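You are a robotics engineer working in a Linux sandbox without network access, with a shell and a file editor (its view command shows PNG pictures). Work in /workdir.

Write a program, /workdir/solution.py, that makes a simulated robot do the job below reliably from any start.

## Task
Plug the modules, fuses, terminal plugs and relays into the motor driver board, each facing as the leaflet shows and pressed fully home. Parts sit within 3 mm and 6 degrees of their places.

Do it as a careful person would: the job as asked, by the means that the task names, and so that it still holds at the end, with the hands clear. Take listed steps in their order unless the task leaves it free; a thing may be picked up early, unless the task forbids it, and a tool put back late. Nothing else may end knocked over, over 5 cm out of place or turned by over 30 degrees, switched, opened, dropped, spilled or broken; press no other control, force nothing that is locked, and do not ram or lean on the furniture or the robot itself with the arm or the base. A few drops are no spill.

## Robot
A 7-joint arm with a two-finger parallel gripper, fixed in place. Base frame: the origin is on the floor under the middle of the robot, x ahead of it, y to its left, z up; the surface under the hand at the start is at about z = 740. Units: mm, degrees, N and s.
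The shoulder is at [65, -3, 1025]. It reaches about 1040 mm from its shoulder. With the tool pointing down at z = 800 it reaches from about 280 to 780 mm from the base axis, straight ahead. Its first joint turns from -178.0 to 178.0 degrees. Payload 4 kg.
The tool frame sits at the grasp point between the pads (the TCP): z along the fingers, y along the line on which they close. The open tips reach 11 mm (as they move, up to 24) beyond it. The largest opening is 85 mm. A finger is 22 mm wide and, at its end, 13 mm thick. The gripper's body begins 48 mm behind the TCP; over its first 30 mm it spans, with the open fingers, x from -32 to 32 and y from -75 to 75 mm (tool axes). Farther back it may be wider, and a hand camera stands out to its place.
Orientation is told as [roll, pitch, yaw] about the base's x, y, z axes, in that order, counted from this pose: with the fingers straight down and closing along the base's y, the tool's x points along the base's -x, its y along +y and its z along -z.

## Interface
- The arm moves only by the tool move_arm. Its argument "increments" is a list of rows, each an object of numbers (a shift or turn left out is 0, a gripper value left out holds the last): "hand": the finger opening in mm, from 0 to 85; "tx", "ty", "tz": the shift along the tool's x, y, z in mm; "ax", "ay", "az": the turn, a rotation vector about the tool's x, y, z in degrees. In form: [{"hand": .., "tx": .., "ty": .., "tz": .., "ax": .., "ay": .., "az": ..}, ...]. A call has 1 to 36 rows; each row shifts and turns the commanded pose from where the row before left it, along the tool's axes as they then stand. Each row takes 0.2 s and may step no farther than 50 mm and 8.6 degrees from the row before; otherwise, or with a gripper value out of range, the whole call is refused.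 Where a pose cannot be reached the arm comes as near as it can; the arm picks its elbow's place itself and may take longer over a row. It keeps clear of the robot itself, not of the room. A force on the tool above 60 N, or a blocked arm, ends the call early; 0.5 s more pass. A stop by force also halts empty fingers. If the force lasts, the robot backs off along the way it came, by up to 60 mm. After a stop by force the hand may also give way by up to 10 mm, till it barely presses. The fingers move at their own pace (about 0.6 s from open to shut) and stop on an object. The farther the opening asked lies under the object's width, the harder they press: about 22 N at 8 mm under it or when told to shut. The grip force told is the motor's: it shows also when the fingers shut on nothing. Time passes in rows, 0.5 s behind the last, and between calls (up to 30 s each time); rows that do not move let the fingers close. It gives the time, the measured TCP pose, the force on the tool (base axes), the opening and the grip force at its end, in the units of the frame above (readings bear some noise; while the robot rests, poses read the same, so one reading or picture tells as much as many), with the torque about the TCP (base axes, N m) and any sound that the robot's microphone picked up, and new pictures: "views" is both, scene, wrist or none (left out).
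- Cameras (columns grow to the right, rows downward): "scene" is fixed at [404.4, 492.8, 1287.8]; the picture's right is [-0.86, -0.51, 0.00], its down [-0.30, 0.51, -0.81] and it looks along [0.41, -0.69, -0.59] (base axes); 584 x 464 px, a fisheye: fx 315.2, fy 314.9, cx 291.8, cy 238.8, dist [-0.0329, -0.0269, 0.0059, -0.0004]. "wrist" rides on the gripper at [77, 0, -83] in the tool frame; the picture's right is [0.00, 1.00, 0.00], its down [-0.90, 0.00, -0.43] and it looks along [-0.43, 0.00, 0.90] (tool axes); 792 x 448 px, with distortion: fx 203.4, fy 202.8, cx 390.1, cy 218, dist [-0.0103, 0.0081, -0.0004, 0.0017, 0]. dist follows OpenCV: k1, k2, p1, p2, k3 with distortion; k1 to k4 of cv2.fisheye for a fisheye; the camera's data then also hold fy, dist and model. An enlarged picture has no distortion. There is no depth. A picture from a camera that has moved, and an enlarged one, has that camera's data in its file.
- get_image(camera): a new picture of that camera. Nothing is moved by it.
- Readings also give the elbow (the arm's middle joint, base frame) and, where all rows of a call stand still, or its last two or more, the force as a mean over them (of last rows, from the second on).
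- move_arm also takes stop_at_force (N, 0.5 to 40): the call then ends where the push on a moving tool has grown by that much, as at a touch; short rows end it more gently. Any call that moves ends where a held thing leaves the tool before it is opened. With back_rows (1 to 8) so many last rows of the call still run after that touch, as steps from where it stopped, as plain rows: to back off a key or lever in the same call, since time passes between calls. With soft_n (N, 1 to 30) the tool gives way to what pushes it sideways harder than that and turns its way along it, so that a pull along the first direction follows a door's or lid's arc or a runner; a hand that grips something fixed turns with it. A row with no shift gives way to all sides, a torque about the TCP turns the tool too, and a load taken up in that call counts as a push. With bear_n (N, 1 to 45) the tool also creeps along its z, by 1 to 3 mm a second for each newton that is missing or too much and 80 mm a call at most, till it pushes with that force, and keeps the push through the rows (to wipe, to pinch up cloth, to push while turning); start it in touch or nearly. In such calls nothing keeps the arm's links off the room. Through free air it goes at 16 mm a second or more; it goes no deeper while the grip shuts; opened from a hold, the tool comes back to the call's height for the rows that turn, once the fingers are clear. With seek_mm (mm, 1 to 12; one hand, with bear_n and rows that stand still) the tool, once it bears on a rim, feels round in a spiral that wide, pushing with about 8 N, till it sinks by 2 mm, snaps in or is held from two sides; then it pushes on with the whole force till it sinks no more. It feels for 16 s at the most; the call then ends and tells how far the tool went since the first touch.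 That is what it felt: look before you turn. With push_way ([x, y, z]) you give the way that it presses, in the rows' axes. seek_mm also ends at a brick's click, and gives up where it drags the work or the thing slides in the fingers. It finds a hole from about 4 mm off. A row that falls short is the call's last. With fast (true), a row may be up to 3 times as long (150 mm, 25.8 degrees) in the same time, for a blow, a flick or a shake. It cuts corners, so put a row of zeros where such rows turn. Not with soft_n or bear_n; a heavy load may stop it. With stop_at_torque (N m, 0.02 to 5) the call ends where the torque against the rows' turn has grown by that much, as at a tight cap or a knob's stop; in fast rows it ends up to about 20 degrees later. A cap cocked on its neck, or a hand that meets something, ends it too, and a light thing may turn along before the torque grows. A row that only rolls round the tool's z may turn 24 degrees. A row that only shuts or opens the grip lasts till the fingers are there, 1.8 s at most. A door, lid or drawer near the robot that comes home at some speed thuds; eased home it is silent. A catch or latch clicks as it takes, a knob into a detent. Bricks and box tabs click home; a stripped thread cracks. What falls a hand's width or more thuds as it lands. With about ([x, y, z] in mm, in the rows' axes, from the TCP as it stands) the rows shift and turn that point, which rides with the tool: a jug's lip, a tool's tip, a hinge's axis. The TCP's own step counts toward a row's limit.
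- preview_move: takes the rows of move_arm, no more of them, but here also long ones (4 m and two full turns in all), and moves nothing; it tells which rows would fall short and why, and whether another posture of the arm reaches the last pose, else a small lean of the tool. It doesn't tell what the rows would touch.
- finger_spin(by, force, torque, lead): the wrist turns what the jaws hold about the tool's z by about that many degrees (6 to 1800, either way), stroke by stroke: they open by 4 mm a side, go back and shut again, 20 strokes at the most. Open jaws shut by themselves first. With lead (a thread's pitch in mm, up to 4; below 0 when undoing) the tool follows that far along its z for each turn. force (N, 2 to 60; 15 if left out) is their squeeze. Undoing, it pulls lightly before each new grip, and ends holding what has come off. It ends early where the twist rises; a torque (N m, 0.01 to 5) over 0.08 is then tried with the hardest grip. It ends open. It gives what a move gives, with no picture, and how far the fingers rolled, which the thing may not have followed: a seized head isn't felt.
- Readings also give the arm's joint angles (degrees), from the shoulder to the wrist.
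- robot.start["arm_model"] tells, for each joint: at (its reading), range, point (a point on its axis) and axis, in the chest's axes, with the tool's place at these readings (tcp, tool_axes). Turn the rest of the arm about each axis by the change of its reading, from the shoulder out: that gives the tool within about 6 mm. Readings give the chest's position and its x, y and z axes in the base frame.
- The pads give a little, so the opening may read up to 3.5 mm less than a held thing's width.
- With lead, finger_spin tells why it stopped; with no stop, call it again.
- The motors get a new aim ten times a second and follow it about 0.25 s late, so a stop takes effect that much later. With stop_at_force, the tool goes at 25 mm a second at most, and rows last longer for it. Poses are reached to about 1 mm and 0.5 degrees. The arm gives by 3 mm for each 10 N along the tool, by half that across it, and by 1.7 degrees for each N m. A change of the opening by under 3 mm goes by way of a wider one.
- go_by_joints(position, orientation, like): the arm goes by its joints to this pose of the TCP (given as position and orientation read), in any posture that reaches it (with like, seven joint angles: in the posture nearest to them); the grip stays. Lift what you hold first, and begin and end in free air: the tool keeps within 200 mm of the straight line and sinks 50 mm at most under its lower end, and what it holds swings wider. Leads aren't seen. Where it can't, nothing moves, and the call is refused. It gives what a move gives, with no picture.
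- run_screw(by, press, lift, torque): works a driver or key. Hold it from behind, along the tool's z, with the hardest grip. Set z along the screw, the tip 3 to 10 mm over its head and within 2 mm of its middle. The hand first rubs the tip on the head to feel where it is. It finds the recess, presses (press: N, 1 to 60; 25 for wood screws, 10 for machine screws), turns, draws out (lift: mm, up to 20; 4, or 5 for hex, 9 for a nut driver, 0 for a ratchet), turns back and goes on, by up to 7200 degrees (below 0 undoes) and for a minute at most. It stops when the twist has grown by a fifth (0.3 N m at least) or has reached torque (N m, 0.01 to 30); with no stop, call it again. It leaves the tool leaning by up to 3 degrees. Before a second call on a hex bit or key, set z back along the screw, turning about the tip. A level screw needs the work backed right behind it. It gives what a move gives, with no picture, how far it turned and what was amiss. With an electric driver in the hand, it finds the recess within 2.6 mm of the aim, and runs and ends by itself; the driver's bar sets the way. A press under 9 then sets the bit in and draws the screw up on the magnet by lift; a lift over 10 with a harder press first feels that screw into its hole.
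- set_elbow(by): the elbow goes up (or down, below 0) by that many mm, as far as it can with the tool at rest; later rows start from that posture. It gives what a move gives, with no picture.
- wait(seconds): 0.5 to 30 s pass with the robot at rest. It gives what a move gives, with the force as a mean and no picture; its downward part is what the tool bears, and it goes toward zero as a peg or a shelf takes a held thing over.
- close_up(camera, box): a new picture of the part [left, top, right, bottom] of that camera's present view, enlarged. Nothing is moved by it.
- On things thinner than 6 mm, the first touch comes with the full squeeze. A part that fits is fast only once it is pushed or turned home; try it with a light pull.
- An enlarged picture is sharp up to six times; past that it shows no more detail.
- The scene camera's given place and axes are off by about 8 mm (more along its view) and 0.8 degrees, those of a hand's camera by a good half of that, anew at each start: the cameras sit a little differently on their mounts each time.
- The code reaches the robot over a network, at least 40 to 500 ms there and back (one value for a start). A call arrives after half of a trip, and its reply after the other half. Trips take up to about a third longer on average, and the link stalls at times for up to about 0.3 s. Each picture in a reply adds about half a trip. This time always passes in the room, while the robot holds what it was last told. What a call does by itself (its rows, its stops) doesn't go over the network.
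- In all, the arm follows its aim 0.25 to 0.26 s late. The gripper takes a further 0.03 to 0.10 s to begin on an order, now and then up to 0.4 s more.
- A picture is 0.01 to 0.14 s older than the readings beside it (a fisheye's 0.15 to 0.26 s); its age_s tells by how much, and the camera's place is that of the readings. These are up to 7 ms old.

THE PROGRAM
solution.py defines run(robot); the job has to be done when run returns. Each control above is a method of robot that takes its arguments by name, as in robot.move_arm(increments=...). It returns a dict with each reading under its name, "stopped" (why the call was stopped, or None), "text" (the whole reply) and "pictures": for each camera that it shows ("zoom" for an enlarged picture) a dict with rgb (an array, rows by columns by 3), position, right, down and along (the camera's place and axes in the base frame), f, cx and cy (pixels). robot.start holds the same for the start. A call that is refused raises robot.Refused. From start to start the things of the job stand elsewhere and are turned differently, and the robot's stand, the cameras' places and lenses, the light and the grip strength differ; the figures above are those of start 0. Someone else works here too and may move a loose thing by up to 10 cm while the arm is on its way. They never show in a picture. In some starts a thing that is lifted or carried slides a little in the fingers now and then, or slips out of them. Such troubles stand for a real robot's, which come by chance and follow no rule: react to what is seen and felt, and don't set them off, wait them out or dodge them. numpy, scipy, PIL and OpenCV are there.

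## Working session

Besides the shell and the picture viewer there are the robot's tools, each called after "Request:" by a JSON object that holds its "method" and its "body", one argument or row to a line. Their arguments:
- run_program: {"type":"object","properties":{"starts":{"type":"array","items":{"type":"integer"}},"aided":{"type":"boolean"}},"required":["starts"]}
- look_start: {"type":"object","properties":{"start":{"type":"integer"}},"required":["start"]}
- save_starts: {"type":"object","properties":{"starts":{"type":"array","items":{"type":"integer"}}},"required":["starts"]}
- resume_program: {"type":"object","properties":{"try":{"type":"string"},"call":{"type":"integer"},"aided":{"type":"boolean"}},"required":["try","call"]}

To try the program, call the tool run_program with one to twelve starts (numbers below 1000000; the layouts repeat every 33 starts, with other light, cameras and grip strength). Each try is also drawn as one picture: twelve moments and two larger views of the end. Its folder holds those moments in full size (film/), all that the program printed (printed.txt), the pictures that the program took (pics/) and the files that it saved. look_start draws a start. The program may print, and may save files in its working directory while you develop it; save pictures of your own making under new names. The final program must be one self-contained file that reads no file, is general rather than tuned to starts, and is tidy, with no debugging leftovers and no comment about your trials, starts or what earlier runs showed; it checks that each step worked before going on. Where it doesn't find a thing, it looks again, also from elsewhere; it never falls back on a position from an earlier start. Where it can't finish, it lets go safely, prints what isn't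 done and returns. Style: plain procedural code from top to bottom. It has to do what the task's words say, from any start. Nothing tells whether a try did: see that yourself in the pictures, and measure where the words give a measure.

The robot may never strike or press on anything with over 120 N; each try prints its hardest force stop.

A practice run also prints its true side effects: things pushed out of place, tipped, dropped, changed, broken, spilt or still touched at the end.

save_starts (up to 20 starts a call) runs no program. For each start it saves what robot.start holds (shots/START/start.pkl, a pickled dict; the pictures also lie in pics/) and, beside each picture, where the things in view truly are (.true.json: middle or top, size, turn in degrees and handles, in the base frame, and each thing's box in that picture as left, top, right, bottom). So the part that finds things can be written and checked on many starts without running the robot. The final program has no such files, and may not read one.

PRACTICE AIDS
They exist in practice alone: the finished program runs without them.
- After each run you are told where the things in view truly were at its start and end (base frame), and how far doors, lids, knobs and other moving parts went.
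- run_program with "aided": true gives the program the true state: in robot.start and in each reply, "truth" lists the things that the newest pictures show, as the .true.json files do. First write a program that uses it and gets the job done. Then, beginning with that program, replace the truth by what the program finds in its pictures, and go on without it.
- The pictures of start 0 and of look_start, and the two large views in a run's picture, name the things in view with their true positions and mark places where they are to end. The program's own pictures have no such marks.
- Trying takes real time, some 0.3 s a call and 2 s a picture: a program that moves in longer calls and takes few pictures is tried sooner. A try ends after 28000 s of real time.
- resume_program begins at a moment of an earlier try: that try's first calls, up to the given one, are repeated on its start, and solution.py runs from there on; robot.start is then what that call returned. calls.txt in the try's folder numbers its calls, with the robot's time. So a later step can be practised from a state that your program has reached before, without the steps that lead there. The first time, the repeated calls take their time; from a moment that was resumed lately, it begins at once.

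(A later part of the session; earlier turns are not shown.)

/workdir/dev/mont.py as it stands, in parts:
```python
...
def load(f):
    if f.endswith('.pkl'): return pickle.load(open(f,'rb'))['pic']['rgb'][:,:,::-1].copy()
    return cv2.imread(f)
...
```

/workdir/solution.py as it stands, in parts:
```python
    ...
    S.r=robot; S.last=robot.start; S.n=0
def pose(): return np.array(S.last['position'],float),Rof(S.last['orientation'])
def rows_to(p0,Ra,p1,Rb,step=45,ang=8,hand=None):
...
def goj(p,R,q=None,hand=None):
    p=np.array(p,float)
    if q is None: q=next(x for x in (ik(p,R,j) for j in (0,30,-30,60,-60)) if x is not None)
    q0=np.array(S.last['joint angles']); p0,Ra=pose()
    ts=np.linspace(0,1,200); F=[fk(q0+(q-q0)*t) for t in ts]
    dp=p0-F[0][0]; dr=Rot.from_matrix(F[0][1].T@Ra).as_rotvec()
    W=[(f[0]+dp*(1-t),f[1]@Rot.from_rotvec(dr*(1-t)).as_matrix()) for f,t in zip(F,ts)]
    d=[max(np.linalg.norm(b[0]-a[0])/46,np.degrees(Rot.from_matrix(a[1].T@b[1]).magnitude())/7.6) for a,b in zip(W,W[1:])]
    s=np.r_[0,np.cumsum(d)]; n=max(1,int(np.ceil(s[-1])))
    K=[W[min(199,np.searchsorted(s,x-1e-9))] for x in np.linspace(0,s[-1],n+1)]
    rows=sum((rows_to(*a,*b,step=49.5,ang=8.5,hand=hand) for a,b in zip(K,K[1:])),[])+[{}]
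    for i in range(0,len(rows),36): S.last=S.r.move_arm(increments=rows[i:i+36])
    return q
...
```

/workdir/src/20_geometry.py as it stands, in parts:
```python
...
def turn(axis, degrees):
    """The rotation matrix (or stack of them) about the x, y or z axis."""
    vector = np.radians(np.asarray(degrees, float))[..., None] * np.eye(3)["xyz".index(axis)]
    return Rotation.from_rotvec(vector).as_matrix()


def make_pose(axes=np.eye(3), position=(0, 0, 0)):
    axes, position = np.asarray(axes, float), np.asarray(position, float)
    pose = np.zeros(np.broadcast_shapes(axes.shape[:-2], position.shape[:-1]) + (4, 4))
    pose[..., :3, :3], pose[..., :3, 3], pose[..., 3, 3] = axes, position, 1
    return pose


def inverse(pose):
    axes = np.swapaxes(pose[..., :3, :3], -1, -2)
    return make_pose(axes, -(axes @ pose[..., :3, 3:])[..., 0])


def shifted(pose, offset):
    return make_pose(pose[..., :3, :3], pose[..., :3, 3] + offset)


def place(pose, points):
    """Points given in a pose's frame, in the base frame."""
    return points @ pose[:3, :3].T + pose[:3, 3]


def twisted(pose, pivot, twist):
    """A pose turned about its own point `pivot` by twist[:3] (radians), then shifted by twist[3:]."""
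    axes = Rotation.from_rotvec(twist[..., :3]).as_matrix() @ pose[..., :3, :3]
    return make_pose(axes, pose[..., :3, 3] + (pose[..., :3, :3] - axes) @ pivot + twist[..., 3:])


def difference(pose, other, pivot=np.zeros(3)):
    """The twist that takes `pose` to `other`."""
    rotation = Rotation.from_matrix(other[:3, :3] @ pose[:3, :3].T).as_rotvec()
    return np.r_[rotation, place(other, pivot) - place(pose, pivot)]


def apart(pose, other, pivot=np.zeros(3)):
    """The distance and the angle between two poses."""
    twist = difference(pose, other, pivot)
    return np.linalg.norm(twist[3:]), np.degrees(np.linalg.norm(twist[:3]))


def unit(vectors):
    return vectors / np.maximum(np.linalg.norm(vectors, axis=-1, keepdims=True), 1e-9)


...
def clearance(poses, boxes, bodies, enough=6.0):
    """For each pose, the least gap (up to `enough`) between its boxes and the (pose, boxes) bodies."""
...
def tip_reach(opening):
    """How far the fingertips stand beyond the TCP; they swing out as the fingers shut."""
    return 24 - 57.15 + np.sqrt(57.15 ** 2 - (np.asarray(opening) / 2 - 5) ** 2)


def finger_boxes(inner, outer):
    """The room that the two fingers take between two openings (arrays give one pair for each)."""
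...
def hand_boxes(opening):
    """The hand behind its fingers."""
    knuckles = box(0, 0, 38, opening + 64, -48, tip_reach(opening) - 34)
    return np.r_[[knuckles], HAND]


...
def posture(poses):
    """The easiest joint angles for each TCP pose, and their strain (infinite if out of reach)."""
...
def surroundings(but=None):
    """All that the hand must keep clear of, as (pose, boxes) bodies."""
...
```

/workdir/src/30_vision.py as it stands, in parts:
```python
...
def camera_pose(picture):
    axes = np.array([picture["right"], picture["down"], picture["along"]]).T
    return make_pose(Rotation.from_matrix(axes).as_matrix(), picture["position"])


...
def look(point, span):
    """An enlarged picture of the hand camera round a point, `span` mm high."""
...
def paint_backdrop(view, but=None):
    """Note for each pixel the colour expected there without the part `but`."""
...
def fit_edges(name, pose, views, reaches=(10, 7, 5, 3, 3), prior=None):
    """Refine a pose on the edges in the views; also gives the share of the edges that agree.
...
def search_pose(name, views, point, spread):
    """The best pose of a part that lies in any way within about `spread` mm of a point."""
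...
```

View /workdir/m.png

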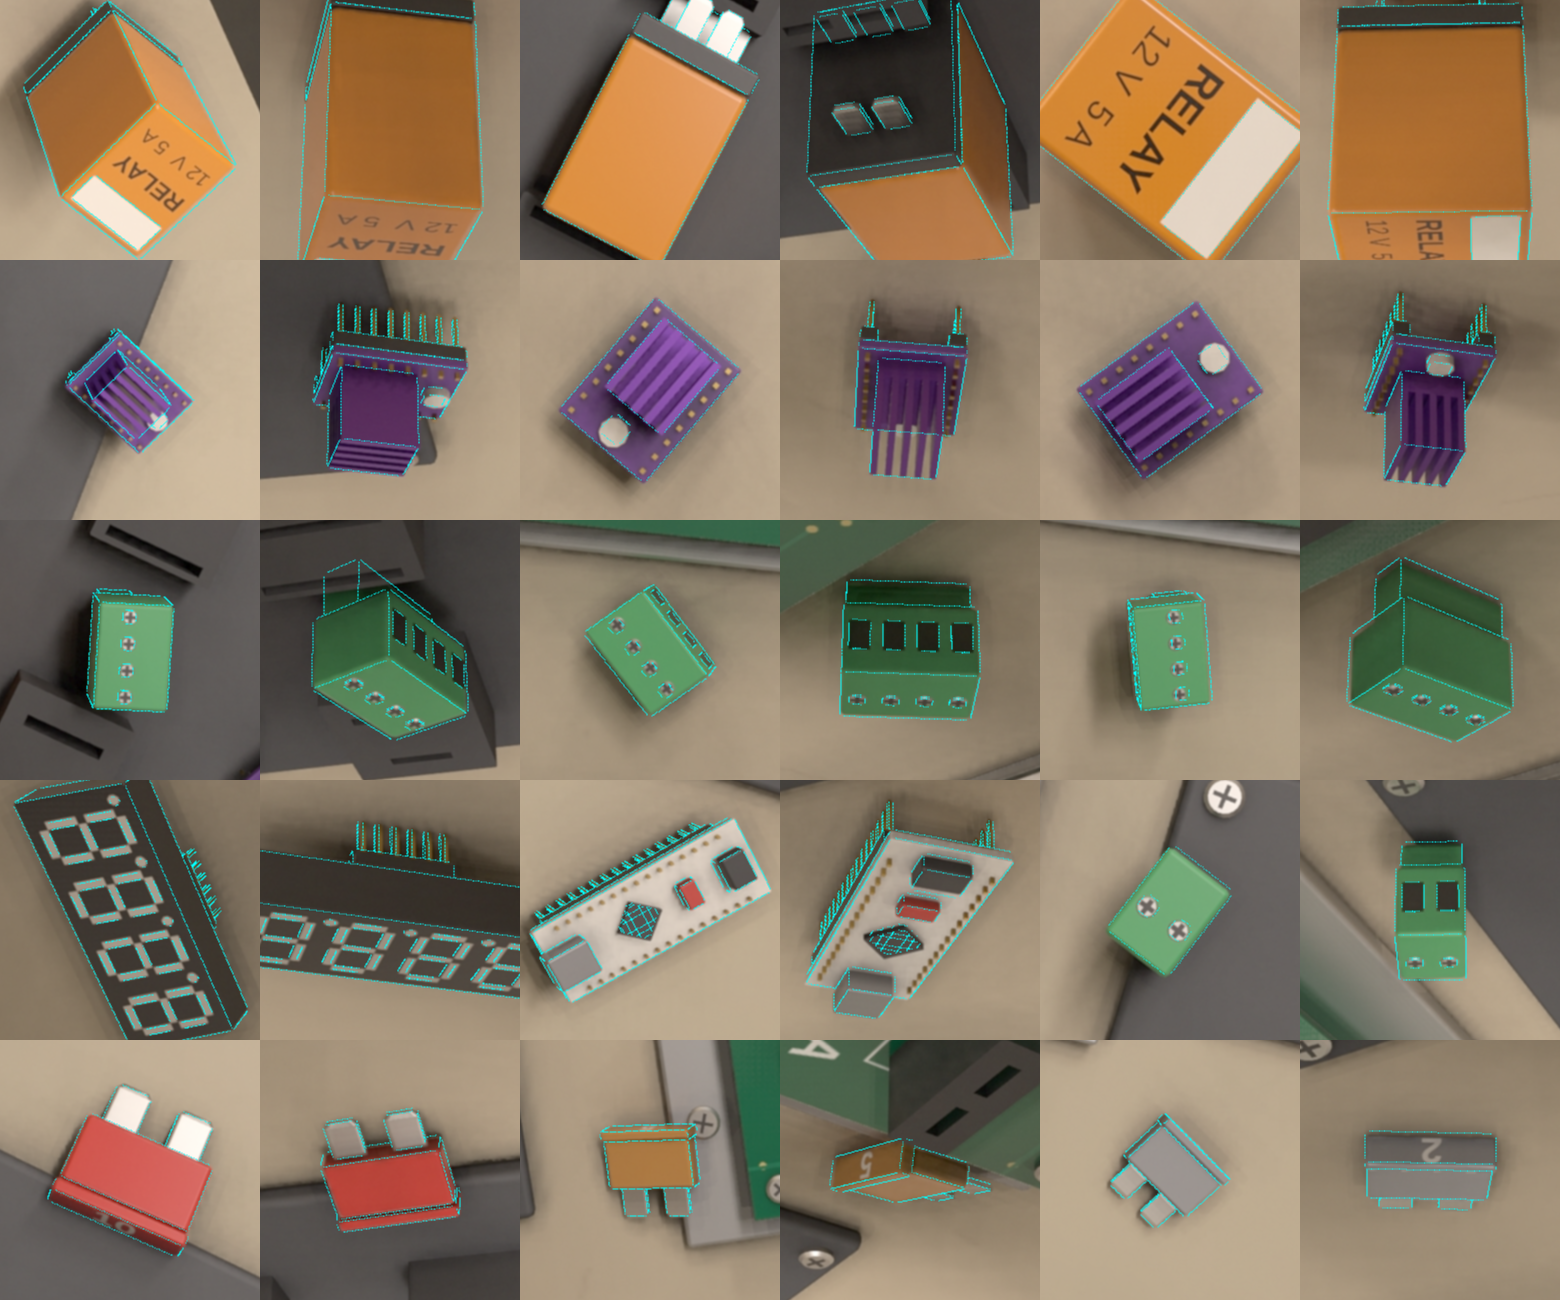

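```bash
cd /workdir; export OMP_NUM_THREADS=1
cat > src/40_motion.py <<'E'


# ---------------------------------------------------------------------------------------------
# Moving
# ---------------------------------------------------------------------------------------------

ROW_KEYS = ("tx", "ty", "tz", "ax", "ay", "az")


class Setback(Exception):
    """A step didn't work out; the part has to be looked at and planned for again."""


def note(reply):
    axes = Rotation.from_euler("xyz", reply["orientation"], degrees=True).as_matrix() @ TOOL_DOWN
    job.reading, job.tool = reply, make_pose(axes, reply["position"])
    if job.held is not None:
        job.held.pose = job.tool @ job.held.grip


def rows_through(poses):
    """The rows that take the commanded pose through the poses."""
    steps = inverse(np.array([job.aim] + list(poses[:-1]))) @ np.array(poses)
    turns = Rotation.from_matrix(steps[:, :3, :3]).as_rotvec(degrees=True)
    return [dict(zip(ROW_KEYS, map(float, row))) for row in np.c_[steps[:, :3, 3], turns]]


def straight(start, end, stride):
    """Poses on the straight way to `end`, at most `stride` mm and a quarter as many degrees apart."""
    distance, angle = apart(start, end)
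    count = max(1, int(np.ceil(max(distance / stride, angle / min(max(stride / 4, 1), 8)))))
    shares = np.arange(1, count + 1)[:, None] / count
    return list(twisted(start, np.zeros(3), shares * difference(start, end)))


def follow(poses, opening=None, **options):
    """Move through the poses, one row each; tells whether the arm went on to the end."""
    for first in range(0, len(poses), 36):
        way = np.array([job.aim] + list(poses[first:first + 36]))
        rows = rows_through(way[1:])
        if opening is not None:
            rows[0]["hand"] = float(opening)
        note(job.robot.move_arm(increments=rows, **options))
        if job.reading["stopped"]:
            fine = np.array([pose for pair in zip(way, way[1:]) for pose in straight(*pair, 0.3)])
            job.aim = fine[np.linalg.norm(fine[:, :3, 3] - job.tool[:3, 3], axis=1).argmin()]
            if apart(job.aim, job.tool)[0] > 2 or apart(job.aim, job.tool)[1] > 1:
                job.aim = job.tool
            return False
        job.aim = way[-1]
    return True


def correct_aim(gain):
    """Draw the estimate of the commanded pose towards the pose that the free tool has taken."""
    job.aim = twisted(job.aim, np.zeros(3), gain * difference(job.aim, job.tool))


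def slide(goal, stride=20, opening=None):
    """Move straight through free air."""
    arrived = follow(straight(job.aim, goal, stride) + [goal], opening)
    correct_aim(0.35)
    return arrived


def feel(goal, force, stride=2):
    """Move straight until something pushes back; tells whether it did."""
    return not follow(straight(job.aim, goal, stride), stop_at_force=force)


def set_fingers(opening, rows=4):
    follow([job.aim] * rows, opening)


def to_polar(pose, last_joint):
    """Radius, bearing and height about the shoulder, the tool's lean (2) and its roll."""
    x, y, z = pose[:3, 3] - job.shoulder
    bearing = np.degrees(np.arctan2(y, x))
    axes = turn("z", -bearing) @ pose[:3, :3]
    lean = unit(np.cross(-UP, axes[:, 2])) * np.arccos(np.clip(-axes[2, 2], -1, 1))
    level = Rotation.from_rotvec(-lean).as_matrix() @ axes
    roll = np.degrees(np.arctan2(level[1, 0], level[0, 0]))
    roll += 360 * np.round((last_joint - roll) / 360)
    return np.array([np.hypot(x, y), bearing, z, *np.degrees(lean[:2]), roll])


def from_polar(polar):
    radius, bearing, height = polar[:, :3].T
    lean = Rotation.from_rotvec(np.c_[polar[:, 3:5], 0 * radius], degrees=True).as_matrix()
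    frame = turn("z", bearing)
    return make_pose(frame @ lean @ turn("z", polar[:, 5] + 180) @ TOOL_DOWN,
                     job.shoulder + radius[:, None] * frame[:, :, 0] + height[:, None] * UP)


def row_lengths(poses):
    """How many full rows it takes from each pose to the next."""
    steps = inverse(poses[:-1]) @ poses[1:]
    return np.maximum(np.linalg.norm(steps[:, :3, 3], axis=1) / 46,
                      np.degrees(Rotation.from_matrix(steps[:, :3, :3]).magnitude()) / 7.9)


def route(stations):
    """Poses, a quarter of a row apart, through stations in polar form, slowing down at each."""
    poses = [from_polar(stations[0][None])[0]]
    for start, end in zip(stations, stations[1:]):
        shares = np.linspace(0, 1, 21)
        way = np.r_[0, np.cumsum(row_lengths(from_polar(start + shares[:, None] * (end - start))))]
        if way[-1] > 0.01:
            rows = int(np.ceil(way[-1] + 0.6))
            pace = np.repeat(np.r_[np.ones(rows - 1), 0.4], 4)
            shares = np.interp(np.cumsum(pace) / pace.sum() * way[-1], way, shares)
            poses += list(from_polar(start + shares[:, None] * (end - start)))
    return np.array(poses)


def room_around(poses, openings, enough):
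    """The least gap round the hand and what it holds, at each pose."""
    bodies = surroundings(but=job.held)
    boxes = np.r_[finger_boxes(min(openings), max(openings)), hand_boxes(max(openings))]
    gaps = clearance(poses, boxes, bodies, enough)
    if job.held is not None:
        solid = KINDS[job.held.name].solid
        gaps = np.minimum(gaps, clearance(poses @ job.held.grip, solid, bodies, enough))
    return gaps


def routes(goal):
    """Ways to a goal, the direct one first, then higher ones and those nearer to the robot."""
    start = to_polar(job.aim, job.reading["joint angles"][6])
    end = to_polar(goal, posture(goal[None])[0][0, 6])
    yield [start, end]
    for height in job.table - job.shoulder[2] + np.array([95, 130, 180, 250]):
        above = [np.r_[polar[:2], max(polar[2], height), polar[3:]] for polar in (start, end)]
        yield [start, *above, end]
        upright = [np.r_[np.clip(polar[0], 380, 520), polar[1], height, 0, 0, polar[5]]
                   for polar in above]
        yield [start, above[0], upright[0], above[1], end]
        yield [start, above[0], upright[1], above[1], end]
        yield [start, above[0], *upright, above[1], end]


def falls_short(poses):
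    """Whether the arm itself says that it couldn't follow the poses."""
    return False


def travel(goal, opening=None):
    """Go to a pose on a way that is free and within reach."""
    openings = [job.reading["opening"]] + [opening] * (opening is not None)
    margin = 14
    for stations in routes(goal):
        poses = route(stations)
        if len(poses) < 2:
            return slide(goal, opening=opening)
        gaps, way = room_around(poses, openings, margin), np.r_[0, np.cumsum(row_lengths(poses))]
        needed = np.minimum(np.minimum(gaps[0] + 3 * way, gaps[-1] + 3 * way[::-1]), margin) - 3
        if (gaps < needed).any() or not np.isfinite(posture(poses[4::2])[1]).all():
            continue
        rows = list(poses[4::4])
        if falls_short(rows):
            continue
        arrived = follow(rows + [goal], opening)
        distance, angle = apart(job.tool, goal)
        correct_aim(0.8 if distance < 4 and angle < 2 else 1)
        if not arrived or distance > 8 or angle > 4:
            raise Setback(f"the arm was stopped on its way ({job.reading['stopped']})")
        return
    raise Setback("there is no free way for the arm")
E
cat > dev/build.sh <<'E'
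#!/bin/bash
# usage: build.sh [extra files]  -> solution.py
cd /workdir; cat src/*.py "$@" > solution.py; python3 -m py_compile solution.py && echo built $(wc -l < solution.py)
E
chmod +x dev/build.sh
cat > dev/x_common.py <<'E'

import pickle, time
np.set_printoptions(precision=2,suppress=True,linewidth=200)
def LOG(*a):
    with open('log.txt','a') as f: print(*a,file=f)
def savev(name,view):
    v=SimpleNamespace(**{k:x for k,x in vars(view).items() if k not in('backdrop','blockers','rgb')}); v.rgb=view.rgb.round().clip(0,255).astype(np.uint8)
    pickle.dump(v,open(name+'.pkl','wb'))
def init3(robot):
    job.robot=robot; job.held=None; note(robot.start); job.aim=job.tool
    job.shoulder=np.array([60.,0,1025]); job.random=np.random.default_rng(0)
    w=robot.start['pictures']['wrist']
    job.lens=SimpleNamespace(size=np.array([792,448]),focal=w['f'],centre=np.array([w['cx'],w['cy']]))
    job.mount=inverse(job.tool)@camera_pose(w)
    job.mount_error=np.array([-7.40390361e-04, 1.89824299e-03, 2.08241968e-03, -1.04796379e+00,-3.49993248e+00,  6.12537733e+00])
    job.board=make_pose(turn('z',-90.087),[565.083,-24.896,753.128]); job.table=739.55; job.leaflet=make_pose(turn('z',-90),[745,-25,740]); job.loose=[]; job.fitted=[]
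    job.table_colour=np.array([168.78,141.56,113.62])
def view_pose(target,dist,yaw,tilt):
    R=turn('z',yaw)@turn('y',25.4-tilt)@TOOL_DOWN
    return make_pose(R,np.array(target)-R@np.array([-0.429,0,0.903])*dist-R@np.array([77,0,-83.]))
def R_(tag):
    r=job.reading; LOG(tag,'t %.1f'%r['time'],'pos',r['position'],r['orientation'],'F',r['ft_force'],'T',r['torque'],'open',r['opening'],r['finger_force'],'stop',r['stopped'],[l for l in r['text'].split('\n') if l.split(':')[0] not in ('time','position','orientation','ft_force','torque','opening','finger_force','joint angles','elbow','chest position','chest axes')])
E
cat > dev/x1.py <<'E'
def grab(name,c,closing,depth):
    kind=KINDS[name]; c=np.array(c,float); az=np.degrees(np.arctan2(c[1],c[0]-60)); vs=[]
    for dy in (-50,50):
        travel(view_pose(c,190,az+180+dy,35),85); v=look(c,70); paint_backdrop(v); vs.append(v)
    f=search_pose(name,vs,c,4); LOG(name,f.agreement,f.match,f.lead,f.pose[:3,3])
    w=np.ptp(kind.grips[0][:,closing]); best=None
    for s in (1,-1):
        y=s*np.eye(3)[closing]; g=make_pose(np.array([np.cross(y,-UP),y,-UP]).T,kind.grips[0].mean(0)*[1,1,0]+UP*(kind.height-depth+tip_reach(w)))
        cost=posture((f.pose@g)[None])[1][0]+posture((job.board@g@make_pose(position=[0,0,-40]))[None])[1][0]
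        if best is None or cost<best[0]: best=cost,g
    g=best[1]; goal=f.pose@g
    travel(shifted(goal,45*UP),w+14); slide(shifted(goal,15*UP)); slide(shifted(goal,14*UP)); feel(goal,6,4); R_('at'); set_fingers(max(0,w-10)); R_('shut')
    part=SimpleNamespace(name=name,pose=f.pose,point=c); grip=inverse(job.tool)@f.pose; grip[:3,3]+=(g@np.eye(4))[:3,3]*0
    part.grip=inverse(g); part.grip[[0,2],3]=grip[[0,2],3]; job.held=part
    slide(shifted(goal,60*UP)); R_('lifted'); return part
def inhand(part,tag):
    kind=KINDS[part.name]; v=look(place(part.pose,kind.middle),60); paint_backdrop(v,part); savev(tag,v)
    p,a=fit_edges(part.name,part.pose,[v],prior=(part.pose,np.diag([3000.]*3+[4.]*3)))
    d=difference(part.grip,inverse(job.tool)@p); LOG('inhand',np.degrees(d[:3]),d[3:],a); part.grip=inverse(job.tool)@p; part.pose=p
def rel(part,seat):
    d=difference(np.eye(4),inverse(seat)@part.pose); return 'part-seat',np.degrees(d[:3]),d[3:]
def put(part,idx,tag):
    kind=KINDS[part.name]; _,_,x,y=PLACES[idx]; seat=job.board@make_pose(position=[x,y,SOCKETS[kind.socket][2]])
    goal=lambda h,dx=0,dy=0: seat@make_pose(position=[dx,dy,h])@inverse(part.grip)
    travel(goal(kind.pin_length+25)); slide(goal(kind.pin_length+4)); inhand(part,tag+'a')
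    for k in range(3): slide(goal(kind.pin_length+1.5)); LOG(*rel(part,seat))
    for h in np.arange(kind.pin_length,-7.1,-1):
        follow([goal(h)]*3); R_('h %.1f'%h); LOG('     ',*rel(part,seat))
        if job.reading['ft_force'][2]>28 or job.reading['stopped']: break
    savev(tag+'b',look(place(part.pose,kind.middle),60))
    slide(shifted(job.tool,0.5*UP)); R_('eased'); job.held=None; set_fingers(job.reading['opening']+12); R_('open'); slide(shifted(job.aim,60*UP)); savev(tag+'c',look(seat[:3,3]+5*UP,70))
    job.fitted.append(part); LOG('seat',place(seat,kind.middle))
def run(robot):
    init3(robot)
    for g in ([{'tz':-20}]*3,[{'tx':-500},{'tx':-500}],[{'az':170},{'az':170},{'az':170}],[{'tx':300},{'tx':100}]):
        r=robot.preview_move(increments=g); LOG({k:v for k,v in r.items() if k!='pictures'})
    put(grab('stepper driver',[381,-64,751],1,9),2,'drv')
    put(grab('wide plug',[677,-68,750],1,9),8,'plug')
    put(grab('relay',[349,-297,761],0,20),12,'rel')
E
python3 -c "
import json
for t in json.load(open('shots/3/pics/000_scene.true.json'))['things']: print(t['name'],t['centre'],t['yaw'],t['tilt'])"
dev/build.sh dev/x_common.py dev/x1.py
```

```text
plug-in relay [725.0, 377.0, 761.0] -113.0 0
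plug-in relay [590.0, 247.0, 758.0] 90.0 90
plug-in relay [349.0, -297.0, 761.0] -78.0 0
stepper driver [603.0, 339.0, 755.0] -114.0 0
stepper driver [381.0, -64.0, 751.0] 130.0 0
stepper driver [411.0, -285.0, 751.0] -88.0 0
wide terminal plug [591.0, 294.0, 754.0] -158.0 0
wide terminal plug [677.0, -68.0, 750.0] -139.0 0
wide terminal plug [683.0, 13.0, 750.0] 14.0 0
display module [729.0, -336.0, 749.0] -169.0 0
processor module [680.0, 221.0, 747.0] -40.0 0
narrow terminal plug [504.0, 153.0, 754.0] -111.0 0
red blade fuse [473.0, 236.0, 744.0] 92.0 68
brown blade fuse [644.0, -185.0, 745.0] -93.0 86
grey blade fuse [684.0, 152.0, 742.0] -120.0 87
leaflet [840.0, 22.0, 873.0] -93.0 0
built 1085
```

Request:
{"method": "run_program", "body": {
  "starts": [3]
}}

```text
start 3: the program ran to its end; ended at 153 s after 112 calls; force stops 0; side effects: none; picture: runs/010_start3/film.png
truly, at the start (base frame, mm): plug-in relay middle [725.0, 377.0, 761.0], turned -113.0 degrees; plug-in relay middle [590.0, 247.0, 758.0], turned 90.0 degrees; plug-in relay middle [349.0, -297.0, 761.0], turned -78.0 degrees; stepper driver middle [603.0, 339.0, 755.0], turned -114.0 degrees; stepper driver middle [381.0, -64.0, 751.0], turned 130.0 degrees; stepper driver middle [411.0, -285.0, 751.0], turned -88.0 degrees; wide terminal plug middle [591.0, 294.0, 754.0], turned -158.0 degrees; wide terminal plug middle [677.0, -68.0, 750.0], turned -139.0 degrees; wide terminal plug middle [683.0, 13.0, 750.0], turned 14.0 degrees; display module middle [729.0, -336.0, 749.0], turned -169.0 degrees; processor module middle [680.0, 221.0, 747.0], turned -40.0 degrees; narrow terminal plug middle [504.0, 153.0, 754.0], turned -111.0 degrees; red blade fuse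 middle [473.0, 236.0, 744.0], turned 92.0 degrees; brown blade fuse middle [644.0, -185.0, 745.0], turned -93.0 degrees; grey blade fuse middle [684.0, 152.0, 742.0], turned -120.0 degrees; leaflet middle [840.0, 22.0, 873.0], turned -93.0 degrees
truly, at the end (base frame, mm): plug-in relay middle [725.0, 377.0, 761.0], turned -113.0 degrees; plug-in relay middle [590.0, 247.0, 758.0], turned 90.0 degrees; plug-in relay middle [621.0, 80.0, 780.0], turned -91.0 degrees; stepper driver middle [603.0, 339.0, 755.0], turned -114.0 degrees; stepper driver middle [561.0, 80.0, 767.0], turned -90.0 degrees; stepper driver middle [411.0, -285.0, 751.0], turned -88.0 degrees; wide terminal plug middle [591.0, 294.0, 754.0], turned -158.0 degrees; wide terminal plug middle [505.0, 80.0, 767.0], turned -90.0 degrees; wide terminal plug middle [683.0, 13.0, 750.0], turned 14.0 degrees; display module middle [729.0, -336.0, 749.0], turned -169.0 degrees; processor module middle [680.0, 221.0, 747.0], turned -40.0 degrees; narrow terminal plug middle [504.0, 153.0, 754.0], turned -111.0 degrees; red blade fuse middle [473.0, 236.0, 744.0], turned 92.0 degrees; brown blade fuse middle [644.0, -185.0, 745.0], turned -93.0 degrees; grey blade fuse middle [684.0, 152.0, 742.0], turned -120.0 degrees; leaflet middle [840.0, 22.0, 873.0], turned -93.0 degrees
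```

```bash
cd /workdir; cat runs/010_start3/log.txt | cut -c1-420; ls runs/010_start3 runs/010_start3/film
```

```text
{'stopped': None, 'text': 'every row is in reach', 'every row is in reach': ''}
{'stopped': None, 'text': 'would fall short: row 1, 2 (row 1: joint 4, 6 at its end (1 is at the shoulder); short by 239.0 mm and 0.0 degrees; no clear posture reaches the last pose from here)', 'would fall short': 'row 1, 2 (row 1: joint 4, 6 at its end (1 is at the shoulder); short by 239.0 mm and 0.0 degrees; no clear posture reaches the last pose from here)'}
{'stopped': None, 'text': 'would fall short: row 3 (row 3: joint 6, 7 at its end (1 is at the shoulder); short by 1.0 mm and 103.0 degrees; another posture of the arm reaches the last pose)', 'would fall short': 'row 3 (row 3: joint 6, 7 at its end (1 is at the shoulder); short by 1.0 mm and 103.0 degrees; another posture of the arm reaches the last pose)'}
{'stopped': None, 'text': "would fall short: row 2 (row 2: the arm would meet the robot's body; short by 61.0 mm and 0.0 degrees; no clear posture reaches the last pose from here)", 'would fall short': "row 2 (row 2: the arm would meet the robot's body; short by 61.0 mm and 0.0 degrees; no clear posture reaches the last pose from here)"}
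stepper driver 0.8590078328981723 1.5719273041895427 256.7502045059665 [381.69 -63.46 745.89]
at t 20.5 pos [380.6, -62.2, 777.4] [-0.1, -0.1, 130.3] F [0.4, 0.3, 0.6] T [-0.02, -0.03, -0.01] open 23.7 0.0 stop None ["joints allow a turn about the tool's z of: [210.0, -290.0]"]
shut t 22.1 pos [380.5, -62.2, 777.3] [-0.1, -0.1, 130.3] F [0.7, -0.3, -0.5] T [-0.01, 0.01, -0.01] open 9.8 23.2 stop None ['mean force: [-0.14, -0.18, 0.0]', "joints allow a turn about the tool's z of: [210.0, -290.0]"]
lifted t 23.5 pos [382.1, -62.5, 838.0] [-0.1, -0.1, 130.3] F [0.0, -0.8, 0.0] T [0.01, 0.03, -0.02] open 9.8 22.5 stop None ["joints allow a turn about the tool's z of: [210.0, -290.0]"]
inhand [ 0.65  0.15 -0.12] [0.33 0.42 0.09] 0.7528089887640449
part-seat [0.25 0.25 0.21] [-0.16 -0.03  8.09]
part-seat [-0.05 -0.05  0.11] [0.01 0.31 8.38]
part-seat [-0.15 -0.15  0.11] [-0.04 -0.05  8.07]
h 6.0 t 33.9 pos [560.5, 77.9, 799.3] [0.5, -0.3, -90.0] F [-0.6, -0.8, 1.8] T [0.02, 0.01, 0.0] open 9.8 22.7 stop None ['mean force: [-0.34, 0.07, 1.41]', "joints allow a turn about the tool's z of: [300.0, -140.0]"]
      part-seat [-0.15 -0.15  0.21] [ 0.26 -0.05  6.17]
h 5.0 t 35.1 pos [560.7, 77.9, 798.6] [0.5, -0.3, -90.0] F [-0.6, 0.9, 3.0] T [-0.01, 0.0, -0.01] open 9.8 23.0 stop None ['mean force: [-0.21, -0.22, 3.13]', "joints allow a turn about the tool's z of: [300.0, -140.0]"]
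      part-seat [-0.15 -0.15  0.21] [0.26 0.15 5.47]
h 4.0 t 36.3 pos [560.7, 77.9, 798.4] [0.5, -0.3, -90.0] F [-1.3, -0.4, 5.3] T [-0.02, 0.03, -0.02] open 9.8 22.2 stop None ['mean force: [-0.52, -0.07, 3.7]', "joints allow a turn about the tool's z of: [300.0, -140.0]"]
      part-seat [-0.15 -0.15  0.21] [0.26 0.15 5.27]
h 3.0 t 37.5 pos [560.7, 77.9, 797.9] [0.4, -0.2, -90.0] F [-1.7, 0.4, 6.7] T [0.03, 0.04, 0.05] open 9.8 23.3 stop None ['mean force: [-2.31, 0.12, 6.08]', "joints allow a turn about the tool's z of: [300.0, -140.0]"]
      part-seat [-0.25 -0.05  0.21] [0.21 0.1  4.78]
h 2.0 t 38.7 pos [560.6, 78.0, 797.5] [0.5, -0.3, -90.0] F [-1.2, -0.4, 5.0] T [0.03, 0.03, 0.0] open 9.8 22.6 stop None ['mean force: [-1.21, -0.2, 5.9]', "joints allow a turn about the tool's z of: [300.0, -140.0]"]
      part-seat [-0.15 -0.15  0.21] [0.16 0.05 4.37]
h 1.0 t 39.9 pos [560.4, 77.9, 796.9] [0.7, -0.2, -90.0] F [-0.9, 0.6, 6.5] T [0.01, 0.01, -0.01] open 9.8 23.1 stop None ['mean force: [-0.64, 0.45, 7.14]', "joints allow a turn about the tool's z of: [300.0, -140.0]"]
      part-seat [ 0.05 -0.05  0.21] [ 0.21 -0.04  3.78]
h 0.0 t 41.1 pos [560.4, 77.9, 796.8] [0.7, -0.2, -90.0] F [-1.3, -0.5, 7.9] T [0.02, 0.05, 0.01] open 9.8 22.7 stop None ['mean force: [-1.07, 0.49, 7.83]', "joints allow a turn about the tool's z of: [300.0, -140.0]"]
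      part-seat [ 0.05 -0.05  0.21] [ 0.21 -0.04  3.68]
h -1.0 t 42.3 pos [560.4, 77.9, 796.4] [0.7, -0.2, -90.0] F [-0.8, 0.0, 9.4] T [0.05, 0.05, -0.01] open 9.8 22.9 stop None ['mean force: [-1.06, 0.58, 9.01]', "joints allow a turn about the tool's z of: [300.0, -140.0]"]
      part-seat [ 0.05 -0.05  0.21] [ 0.21 -0.04  3.28]
h -2.0 t 43.5 pos [560.6, 77.9, 795.9] [0.7, -0.2, -90.0] F [-1.8, 0.7, 10.2] T [0.02, 0.09, 0.0] open 9.8 22.8 stop None ['mean force: [-1.69, 0.09, 10.26]', "joints allow a turn about the tool's z of: [300.0, -140.0]"]
      part-seat [ 0.05 -0.05  0.21] [0.21 0.16 2.78]
h -3.0 t 44.7 pos [560.6, 77.9, 793.4] [0.7, -0.2, -90.0] F [-0.5, -0.1, 8.4] T [0.01, 0.03, 0.03] open 9.8 22.6 stop None ['mean force: [-0.97, 0.41, 8.07]', "joints allow a turn about the tool's z of: [300.0, -140.0]", 'heard: snap']
      part-seat [ 0.05 -0.05  0.21] [0.21 0.16 0.28]
h -4.0 t 45.9 pos [560.6, 77.9, 793.2] [0.7, -0.2, -90.0] F [-0.8, 1.7, 10.5] T [0.01, 0.03, 0.0] open 9.8 22.3 stop None ['mean force: [-1.46, 0.34, 10.01]', "joints allow a turn about the tool's z of: [300.0, -140.0]"]
      part-seat [ 0.05 -0.05  0.21] [0.21 0.16 0.08]
h -5.0 t 47.1 pos [560.7, 78.0, 793.1] [0.6, -0.3, -90.1] F [-2.8, -0.9, 11.2] T [-0.03, 0.11, 0.02] open 9.8 22.8 stop None ['mean force: [-2.46, -0.69, 10.75]', "joints allow a turn about the tool's z of: [300.0, -140.0]"]
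      part-seat [-0.05 -0.15  0.11] [ 0.16  0.21 -0.03]
h -6.0 t 48.3 pos [560.7, 78.0, 793.0] [0.6, -0.3, -90.0] F [-3.3, -0.5, 12.2] T [-0.02, 0.12, -0.04] open 9.8 23.2 stop None ['mean force: [-3.07, -0.4, 11.97]', "joints allow a turn about the tool's z of: [300.0, -140.0]"]
      part-seat [-0.05 -0.15  0.21] [ 0.16  0.21 -0.13]
h -7.0 t 49.5 pos [560.7, 78.0, 792.9] [0.6, -0.3, -90.0] F [-3.8, -0.7, 13.6] T [-0.02, 0.13, 0.02] open 9.8 22.7 stop None ['mean force: [-3.72, -0.59, 14.36]', "joints allow a turn about the tool's z of: [300.0, -140.0]"]
      part-seat [-0.05 -0.15  0.21] [ 0.16  0.21 -0.23]
eased t 50.6 pos [560.7, 78.0, 792.9] [0.5, -0.3, -90.0] F [-0.3, 0.6, 0.6] T [-0.02, 0.01, -0.01] open 9.8 22.7 stop None ["joints allow a turn about the tool's z of: [300.0, -140.0]"]
open t 52.2 pos [560.7, 78.0, 792.9] [0.5, -0.3, -90.0] F [0.3, -0.1, 0.3] T [0.0, 0.0, -0.01] open 21.7 0.1 stop None ['mean force: [0.14, -0.09, 0.14]', "joints allow a turn about the tool's z of: [300.0, -140.0]"]
seat [561.24  80.11 766.78]
wide plug 0.8352490421455939 1.2858424205194923 155.58101470333065 [679.16 -69.58 748.2 ]
at t 69.7 pos [678.2, -68.5, 777.1] [-0.2, 0.2, -139.6] F [0.0, -0.1, 1.7] T [0.01, 0.04, 0.01] open 28.1 0.3 stop None ["joints allow a turn about the tool's z of: [250.0, -160.0]"]
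shut t 71.5 pos [678.1, -68.1, 775.4] [-0.2, 0.2, -139.1] F [0.4, 0.3, 0.4] T [0.01, -0.02, 0.02] open 14.0 20.1 stop None ['mean force: [-0.14, 0.06, 0.65]', "joints allow a turn about the tool's z of: [250.0, -160.0]"]
lifted t 72.9 pos [678.8, -68.9, 835.6] [-0.2, 0.2, -139.1] F [0.2, 0.4, 0.5] T [0.01, 0.0, 0.0] open 14.0 19.6 stop None ["joints allow a turn about the tool's z of: [240.0, -160.0]"]
inhand [ 1.19 -0.09  0.16] [0.19 0.1  0.22] 0.7333333333333333
part-seat [ 0.01 -0.29 -0.27] [-0.93  0.78  9.51]
part-seat [ 0.01 -0.29 -0.27] [0.57 0.48 9.41]
part-seat [ 0.01 -0.29 -0.27] [-0.23 -0.12  9.21]
h 8.0 t 80.8 pos [504.1, 80.6, 799.4] [1.5, 0.2, -89.7] F [-0.4, 0.5, 1.2] T [0.02, 0.02, 0.01] open 14.0 20.0 stop None ['mean force: [-0.68, 0.13, 1.37]', "joints allow a turn about the tool's z of: [310.0, -150.0]"]
      part-seat [0.31 0.11 0.23] [-0.45 -0.28  7.92]
h 7.0 t 82.0 pos [504.2, 80.3, 799.0] [1.4, 0.3, -89.6] F [-2.3, 0.2, 2.8] T [0.03, 0.04, 0.01] open 14.0 20.0 stop None ['mean force: [-1.73, 0.94, 1.77]', "joints allow a turn about the tool's z of: [310.0, -150.0]"]
      part-seat [0.21 0.21 0.33] [-0.2  -0.23  7.52]
h 6.0 t 83.2 pos [504.2, 80.1, 798.5] [1.4, 0.2, -89.6] F [-2.8, 1.4, 4.4] T [0.01, 0.1, 0.0] open 14.0 20.0 stop None ['mean force: [-2.94, 1.22, 4.61]', "joints allow a turn about the tool's z of: [310.0, -150.0]"]
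      part-seat [0.21 0.11 0.33] [ 0.05 -0.23  7.02]
h 5.0 t 84.3 pos [504.1, 80.1, 798.5] [1.5, 0.2, -89.7] F [-1.9, 0.2, 5.1] T [-0.03, 0.07, 0.01] open 14.0 19.8 stop None ['mean force: [-2.07, 0.57, 4.75]', "joints allow a turn about the tool's z of: [310.0, -150.0]"]
      part-seat [0.31 0.11 0.23] [ 0.05 -0.28  7.02]
h 4.0 t 85.5 pos [504.1, 80.3, 798.2] [1.5, 0.2, -89.7] F [-2.0, 1.3, 6.0] T [0.02, 0.08, -0.02] open 14.0 19.8 stop None ['mean force: [-2.21, 0.83, 6.08]', "joints allow a turn about the tool's z of: [310.0, -150.0]"]
      part-seat [0.31 0.11 0.23] [-0.15 -0.28  6.72]
h 3.0 t 86.7 pos [504.3, 80.5, 797.4] [1.4, 0.3, -89.6] F [-4.1, 2.1, 6.9] T [0.08, 0.13, 0.0] open 14.0 20.1 stop None ['mean force: [-3.38, 1.43, 7.27]', "joints allow a turn about the tool's z of: [310.0, -150.0]"]
      part-seat [0.21 0.21 0.33] [-0.4  -0.13  5.92]
h 2.0 t 87.9 pos [504.3, 80.6, 797.0] [1.4, 0.2, -89.6] F [-4.1, 0.6, 8.5] T [0.01, 0.11, -0.02] open 14.0 19.9 stop None ['mean force: [-3.97, 1.25, 8.52]', "joints allow a turn about the tool's z of: [310.0, -150.0]"]
      part-seat [0.21 0.11 0.33] [-0.45 -0.13  5.52]
h 1.0 t 89.1 pos [504.2, 80.8, 796.3] [1.4, 0.2, -89.6] F [-4.5, 0.5, 9.9] T [0.01, 0.12, 0.0] open 14.0 19.8 stop None ['mean force: [-4.53, 1.12, 10.0]', "joints allow a turn about the tool's z of: [310.0, -150.0]"]
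      part-seat [0.21 0.11 0.33] [-0.65 -0.23  4.82]
h 0.0 t 90.3 pos [504.2, 80.8, 796.1] [1.4, 0.2, -89.6] F [-4.8, 0.4, 10.6] T [0.02, 0.11, 0.03] open 14.0 19.9 stop None ['mean force: [-4.78, 0.89, 10.24]', "joints allow a turn about the tool's z of: [310.0, -150.0]"]
      part-seat [0.21 0.11 0.33] [-0.65 -0.23  4.62]
h -1.0 t 91.5 pos [504.1, 80.7, 795.7] [1.4, 0.2, -89.6] F [-4.6, 0.9, 12.9] T [0.02, 0.15, -0.01] open 14.0 19.8 stop None ['mean force: [-4.99, 1.17, 12.29]', "joints allow a turn about the tool's z of: [310.0, -150.0]"]
      part-seat [0.21 0.11 0.33] [-0.55 -0.33  4.22]
h -2.0 t 92.7 pos [504.3, 80.7, 792.6] [1.4, 0.3, -89.6] F [-4.1, 0.4, 9.6] T [0.02, 0.09, 0.02] open 14.0 20.3 stop None ['mean force: [-3.86, 1.04, 9.1]', "joints allow a turn about the tool's z of: [310.0, -150.0]", 'heard: snap']
      part-seat [0.21 0.21 0.33] [-0.6  -0.13  1.12]
h -3.0 t 93.9 pos [504.3, 80.7, 792.1] [1.4, 0.2, -89.6] F [-4.4, 1.0, 9.0] T [0.0, 0.11, -0.01] open 14.0 20.3 stop None ['mean force: [-4.4, 1.06, 9.87]', "joints allow a turn about the tool's z of: [310.0, -150.0]"]
      part-seat [0.21 0.11 0.33] [-0.55 -0.13  0.62]
h -4.0 t 95.1 pos [504.3, 80.7, 792.1] [1.4, 0.2, -89.6] F [-4.2, 0.5, 11.1] T [0.01, 0.12, -0.03] open 14.0 19.7 stop None ['mean force: [-4.56, 0.6, 11.4]', "joints allow a turn about the tool's z of: [310.0, -150.0]"]
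      part-seat [0.21 0.11 0.33] [-0.55 -0.13  0.62]
h -5.0 t 96.3 pos [504.2, 80.7, 791.8] [1.4, 0.2, -89.6] F [-5.7, 0.8, 16.4] T [0.0, 0.14, 0.03] open 14.0 19.1 stop None ['mean force: [-5.83, 0.73, 15.17]', "joints allow a turn about the tool's z of: [310.0, -150.0]"]
      part-seat [0.21 0.11 0.33] [-0.55 -0.23  0.32]
h -6.0 t 97.5 pos [504.2, 80.7, 791.8] [1.4, 0.2, -89.6] F [-5.7, -0.4, 16.0] T [-0.04, 0.16, -0.05] open 14.0 19.7 stop None ['mean force: [-5.79, 0.39, 14.88]', "joints allow a turn about the tool's z of: [310.0, -150.0]"]
      part-seat [0.21 0.11 0.33] [-0.55 -0.23  0.32]
h -7.0 t 98.7 pos [504.2, 80.8, 791.7] [1.5, 0.1, -89.6] F [-5.5, 0.2, 18.3] T [-0.02, 0.2, -0.01] open 14.0 19.8 stop None ['mean force: [-5.95, 0.64, 17.65]', "joints allow a turn about the tool's z of: [310.0, -150.0]"]
      part-seat [0.31 0.01 0.33] [-0.6  -0.18  0.22]
eased t 99.9 pos [504.2, 80.7, 791.7] [1.4, 0.3, -89.6] F [-1.3, 2.4, 1.0] T [0.05, 0.05, 0.02] open 14.0 19.7 stop None ["joints allow a turn about the tool's z of: [310.0, -150.0]"]
open t 101.5 pos [504.4, 79.4, 792.0] [1.4, 0.3, -89.6] F [0.2, 0.2, -0.3] T [0.01, 0.01, -0.02] open 26.1 0.0 stop None ['mean force: [-0.04, 0.34, -0.18]', "joints allow a turn about the tool's z of: [310.0, -150.0]"]
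seat [505.14  80.2  766.23]
relay 0.7341772151898734 2.5941435014673138 1046.0495811201536 [ 349.45 -296.79  746.7 ]
at t 119.8 pos [350.2, -296.9, 785.0] [0.2, 0.0, -168.6] F [0.7, -0.2, -0.5] T [0.01, 0.0, 0.01] open 35.3 0.0 stop None ["joints allow a turn about the tool's z of: [290.0, -180.0]"]
shut t 121.4 pos [350.3, -297.0, 785.3] [0.2, 0.0, -168.5] F [-0.7, 0.8, 0.6] T [-0.02, 0.01, 0.0] open 21.6 21.4 stop None ['mean force: [-0.17, -0.06, 0.14]', "joints allow a turn about the tool's z of: [290.0, -180.0]"]
lifted t 122.8 pos [350.2, -297.5, 845.1] [0.2, 0.0, -168.6] F [-0.2, 1.1, 0.2] T [0.01, 0.02, 0.01] open 21.6 21.6 stop None ["joints allow a turn about the tool's z of: [290.0, -180.0]"]
inhand [0.31 0.04 0.01] [-0.37 -0.34 -0.32] 0.7342657342657343
part-seat [0.04 0.21 0.08] [-0.16  0.1   8.69]
part-seat [0.04 0.21 0.08] [-0.16  0.2   8.89]
part-seat [0.04 0.21 0.08] [-0.16  0.1   8.79]
h 7.0 t 131.6 pos [622.3, 80.1, 811.0] [0.5, -0.1, 179.5] F [-2.8, 0.1, 0.2] T [0.0, 0.12, 0.02] open 21.6 21.7 stop None ['mean force: [-1.74, -0.08, 0.7]', "joints allow a turn about the tool's z of: [200.0, -220.0]"]
      part-seat [-0.06 -0.19 -0.42] [-0.1  -0.17  7.59]
h 6.0 t 132.8 pos [622.4, 79.8, 810.5] [0.4, -0.2, 179.5] F [-2.4, 1.0, 1.3] T [0.0, 0.09, 0.02] open 21.6 21.3 stop None ['mean force: [-2.66, 1.02, 1.72]', "joints allow a turn about the tool's z of: [200.0, -220.0]"]
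      part-seat [-0.16 -0.09 -0.42] [ 0.13 -0.14  7.1 ]
h 5.0 t 134.0 pos [622.5, 79.7, 810.3] [0.4, -0.2, 179.5] F [-2.6, 1.7, 1.8] T [0.05, 0.12, 0.02] open 21.6 21.7 stop None ['mean force: [-2.84, 1.17, 2.25]', "joints allow a turn about the tool's z of: [200.0, -220.0]"]
      part-seat [-0.16 -0.09 -0.42] [ 0.23 -0.04  6.9 ]
h 4.0 t 135.2 pos [622.5, 79.5, 809.8] [0.4, -0.2, 179.5] F [-2.8, 1.6, 2.9] T [0.07, 0.14, 0.0] open 21.6 21.6 stop None ['mean force: [-2.8, 0.92, 2.76]', "joints allow a turn about the tool's z of: [200.0, -220.0]"]
      part-seat [-0.16 -0.09 -0.42] [ 0.43 -0.03  6.4 ]
h 3.0 t 136.4 pos [622.5, 79.4, 809.8] [0.4, -0.2, 179.5] F [-2.7, 1.6, 4.0] T [0.01, 0.14, 0.03] open 21.6 21.6 stop None ['mean force: [-3.35, 1.55, 4.28]', "joints allow a turn about the tool's z of: [200.0, -220.0]"]
      part-seat [-0.16 -0.09 -0.42] [ 0.53 -0.03  6.4 ]
h 2.0 t 137.6 pos [622.7, 79.5, 809.9] [0.4, -0.2, 179.5] F [-4.3, 0.8, 5.6] T [0.05, 0.16, 0.02] open 21.6 21.7 stop None ['mean force: [-3.91, 1.02, 5.55]', "joints allow a turn about the tool's z of: [200.0, -220.0]"]
      part-seat [-0.16 -0.09 -0.42] [0.43 0.17 6.5 ]
h 1.0 t 138.8 pos [622.7, 79.6, 809.7] [0.4, -0.3, 179.6] F [-5.2, 1.9, 7.3] T [0.06, 0.23, 0.04] open 21.6 21.6 stop None ['mean force: [-4.97, 0.93, 7.37]', "joints allow a turn about the tool's z of: [200.0, -220.0]"]
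      part-seat [-0.26 -0.09 -0.32] [0.33 0.1  6.3 ]
h 0.0 t 140.0 pos [622.7, 79.7, 809.6] [0.4, -0.2, 179.6] F [-5.0, 0.7, 8.7] T [0.05, 0.19, 0.03] open 21.6 20.9 stop None ['mean force: [-5.12, 0.77, 8.95]', "joints allow a turn about the tool's z of: [200.0, -220.0]"]
      part-seat [-0.16 -0.09 -0.32] [0.23 0.16 6.2 ]
h -1.0 t 141.2 pos [622.7, 79.8, 809.4] [0.4, -0.2, 179.6] F [-3.9, 0.0, 9.9] T [0.02, 0.22, 0.08] open 21.6 21.6 stop None ['mean force: [-5.37, 0.76, 10.45]', "joints allow a turn about the tool's z of: [200.0, -220.0]"]
      part-seat [-0.16 -0.09 -0.32] [0.13 0.16 6.  ]
h -2.0 t 142.3 pos [622.7, 79.9, 808.2] [0.4, -0.1, 179.5] F [-4.6, 0.2, 9.8] T [0.03, 0.23, 0.06] open 21.6 21.1 stop None ['mean force: [-4.54, 0.41, 10.81]', "joints allow a turn about the tool's z of: [200.0, -220.0]"]
      part-seat [-0.06 -0.09 -0.42] [0.03 0.23 4.79]
h -3.0 t 143.6 pos [622.8, 79.9, 807.8] [0.4, -0.3, 179.5] F [-6.2, 1.5, 11.2] T [0.02, 0.28, 0.0] open 21.6 21.9 stop None ['mean force: [-5.72, 0.25, 11.82]', "joints allow a turn about the tool's z of: [200.0, -220.0]"]
      part-seat [-0.26 -0.09 -0.42] [0.03 0.2  4.4 ]
h -4.0 t 144.8 pos [622.8, 79.9, 807.8] [0.4, -0.3, 179.5] F [-5.7, 0.9, 11.1] T [0.03, 0.3, 0.0] open 21.6 21.1 stop None ['mean force: [-5.72, 0.46, 12.23]', "joints allow a turn about the tool's z of: [200.0, -220.0]"]
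      part-seat [-0.26 -0.09 -0.42] [0.03 0.2  4.4 ]
h -5.0 t 145.9 pos [622.5, 80.1, 807.6] [0.4, -0.3, 179.5] F [-6.6, 0.7, 13.2] T [0.05, 0.27, -0.01] open 21.6 21.7 stop None ['mean force: [-6.59, 0.53, 13.42]', "joints allow a turn about the tool's z of: [200.0, -220.0]"]
      part-seat [-0.26 -0.09 -0.42] [-0.17 -0.1   4.2 ]
h -6.0 t 147.1 pos [622.5, 80.1, 807.2] [0.4, -0.3, 179.5] F [-6.9, 0.1, 14.9] T [0.01, 0.33, -0.01] open 21.6 21.3 stop None ['mean force: [-6.76, 0.06, 14.85]', "joints allow a turn about the tool's z of: [200.0, -220.0]"]
      part-seat [-0.26 -0.09 -0.42] [-0.17 -0.1   3.8 ]
h -7.0 t 148.3 pos [622.7, 80.0, 804.0] [0.4, -0.3, 179.5] F [-6.0, 0.3, 11.4] T [0.03, 0.28, 0.03] open 21.6 21.6 stop None ['mean force: [-6.31, 0.67, 11.99]', "joints allow a turn about the tool's z of: [200.0, -220.0]", 'heard: snap']
      part-seat [-0.26 -0.09 -0.42] [-0.07  0.1   0.6 ]
eased t 149.5 pos [622.7, 80.0, 804.0] [0.4, -0.3, 179.5] F [-1.7, 1.0, -0.5] T [0.07, 0.13, 0.0] open 21.6 21.7 stop None ["joints allow a turn about the tool's z of: [200.0, -220.0]"]
open t 151.1 pos [623.3, 79.3, 805.0] [0.4, -0.3, 179.0] F [0.3, -1.2, 0.0] T [-0.02, 0.03, -0.01] open 33.7 0.0 stop None ['mean force: [-0.25, 0.11, 0.01]', "joints allow a turn about the tool's z of: [200.0, -220.0]"]
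seat [621.24  80.02 779.09]
runs/010_start3:
calls.txt
drva.pkl
drvb.pkl
drvc.pkl
film
film.png
log.txt
pics
pluga.pkl
plugb.pkl
plugc.pkl
printed.txt
rela.pkl
relb.pkl
relc.pkl
solution.py

runs/010_start3/film:
00_0s.png
01_17s.png
02_28s.png
03_46s.png
04_59s.png
05_72s.png
06_83s.png
07_95s.png
08_109s.png
09_129s.png
10_145s.png
11_153s.png
```

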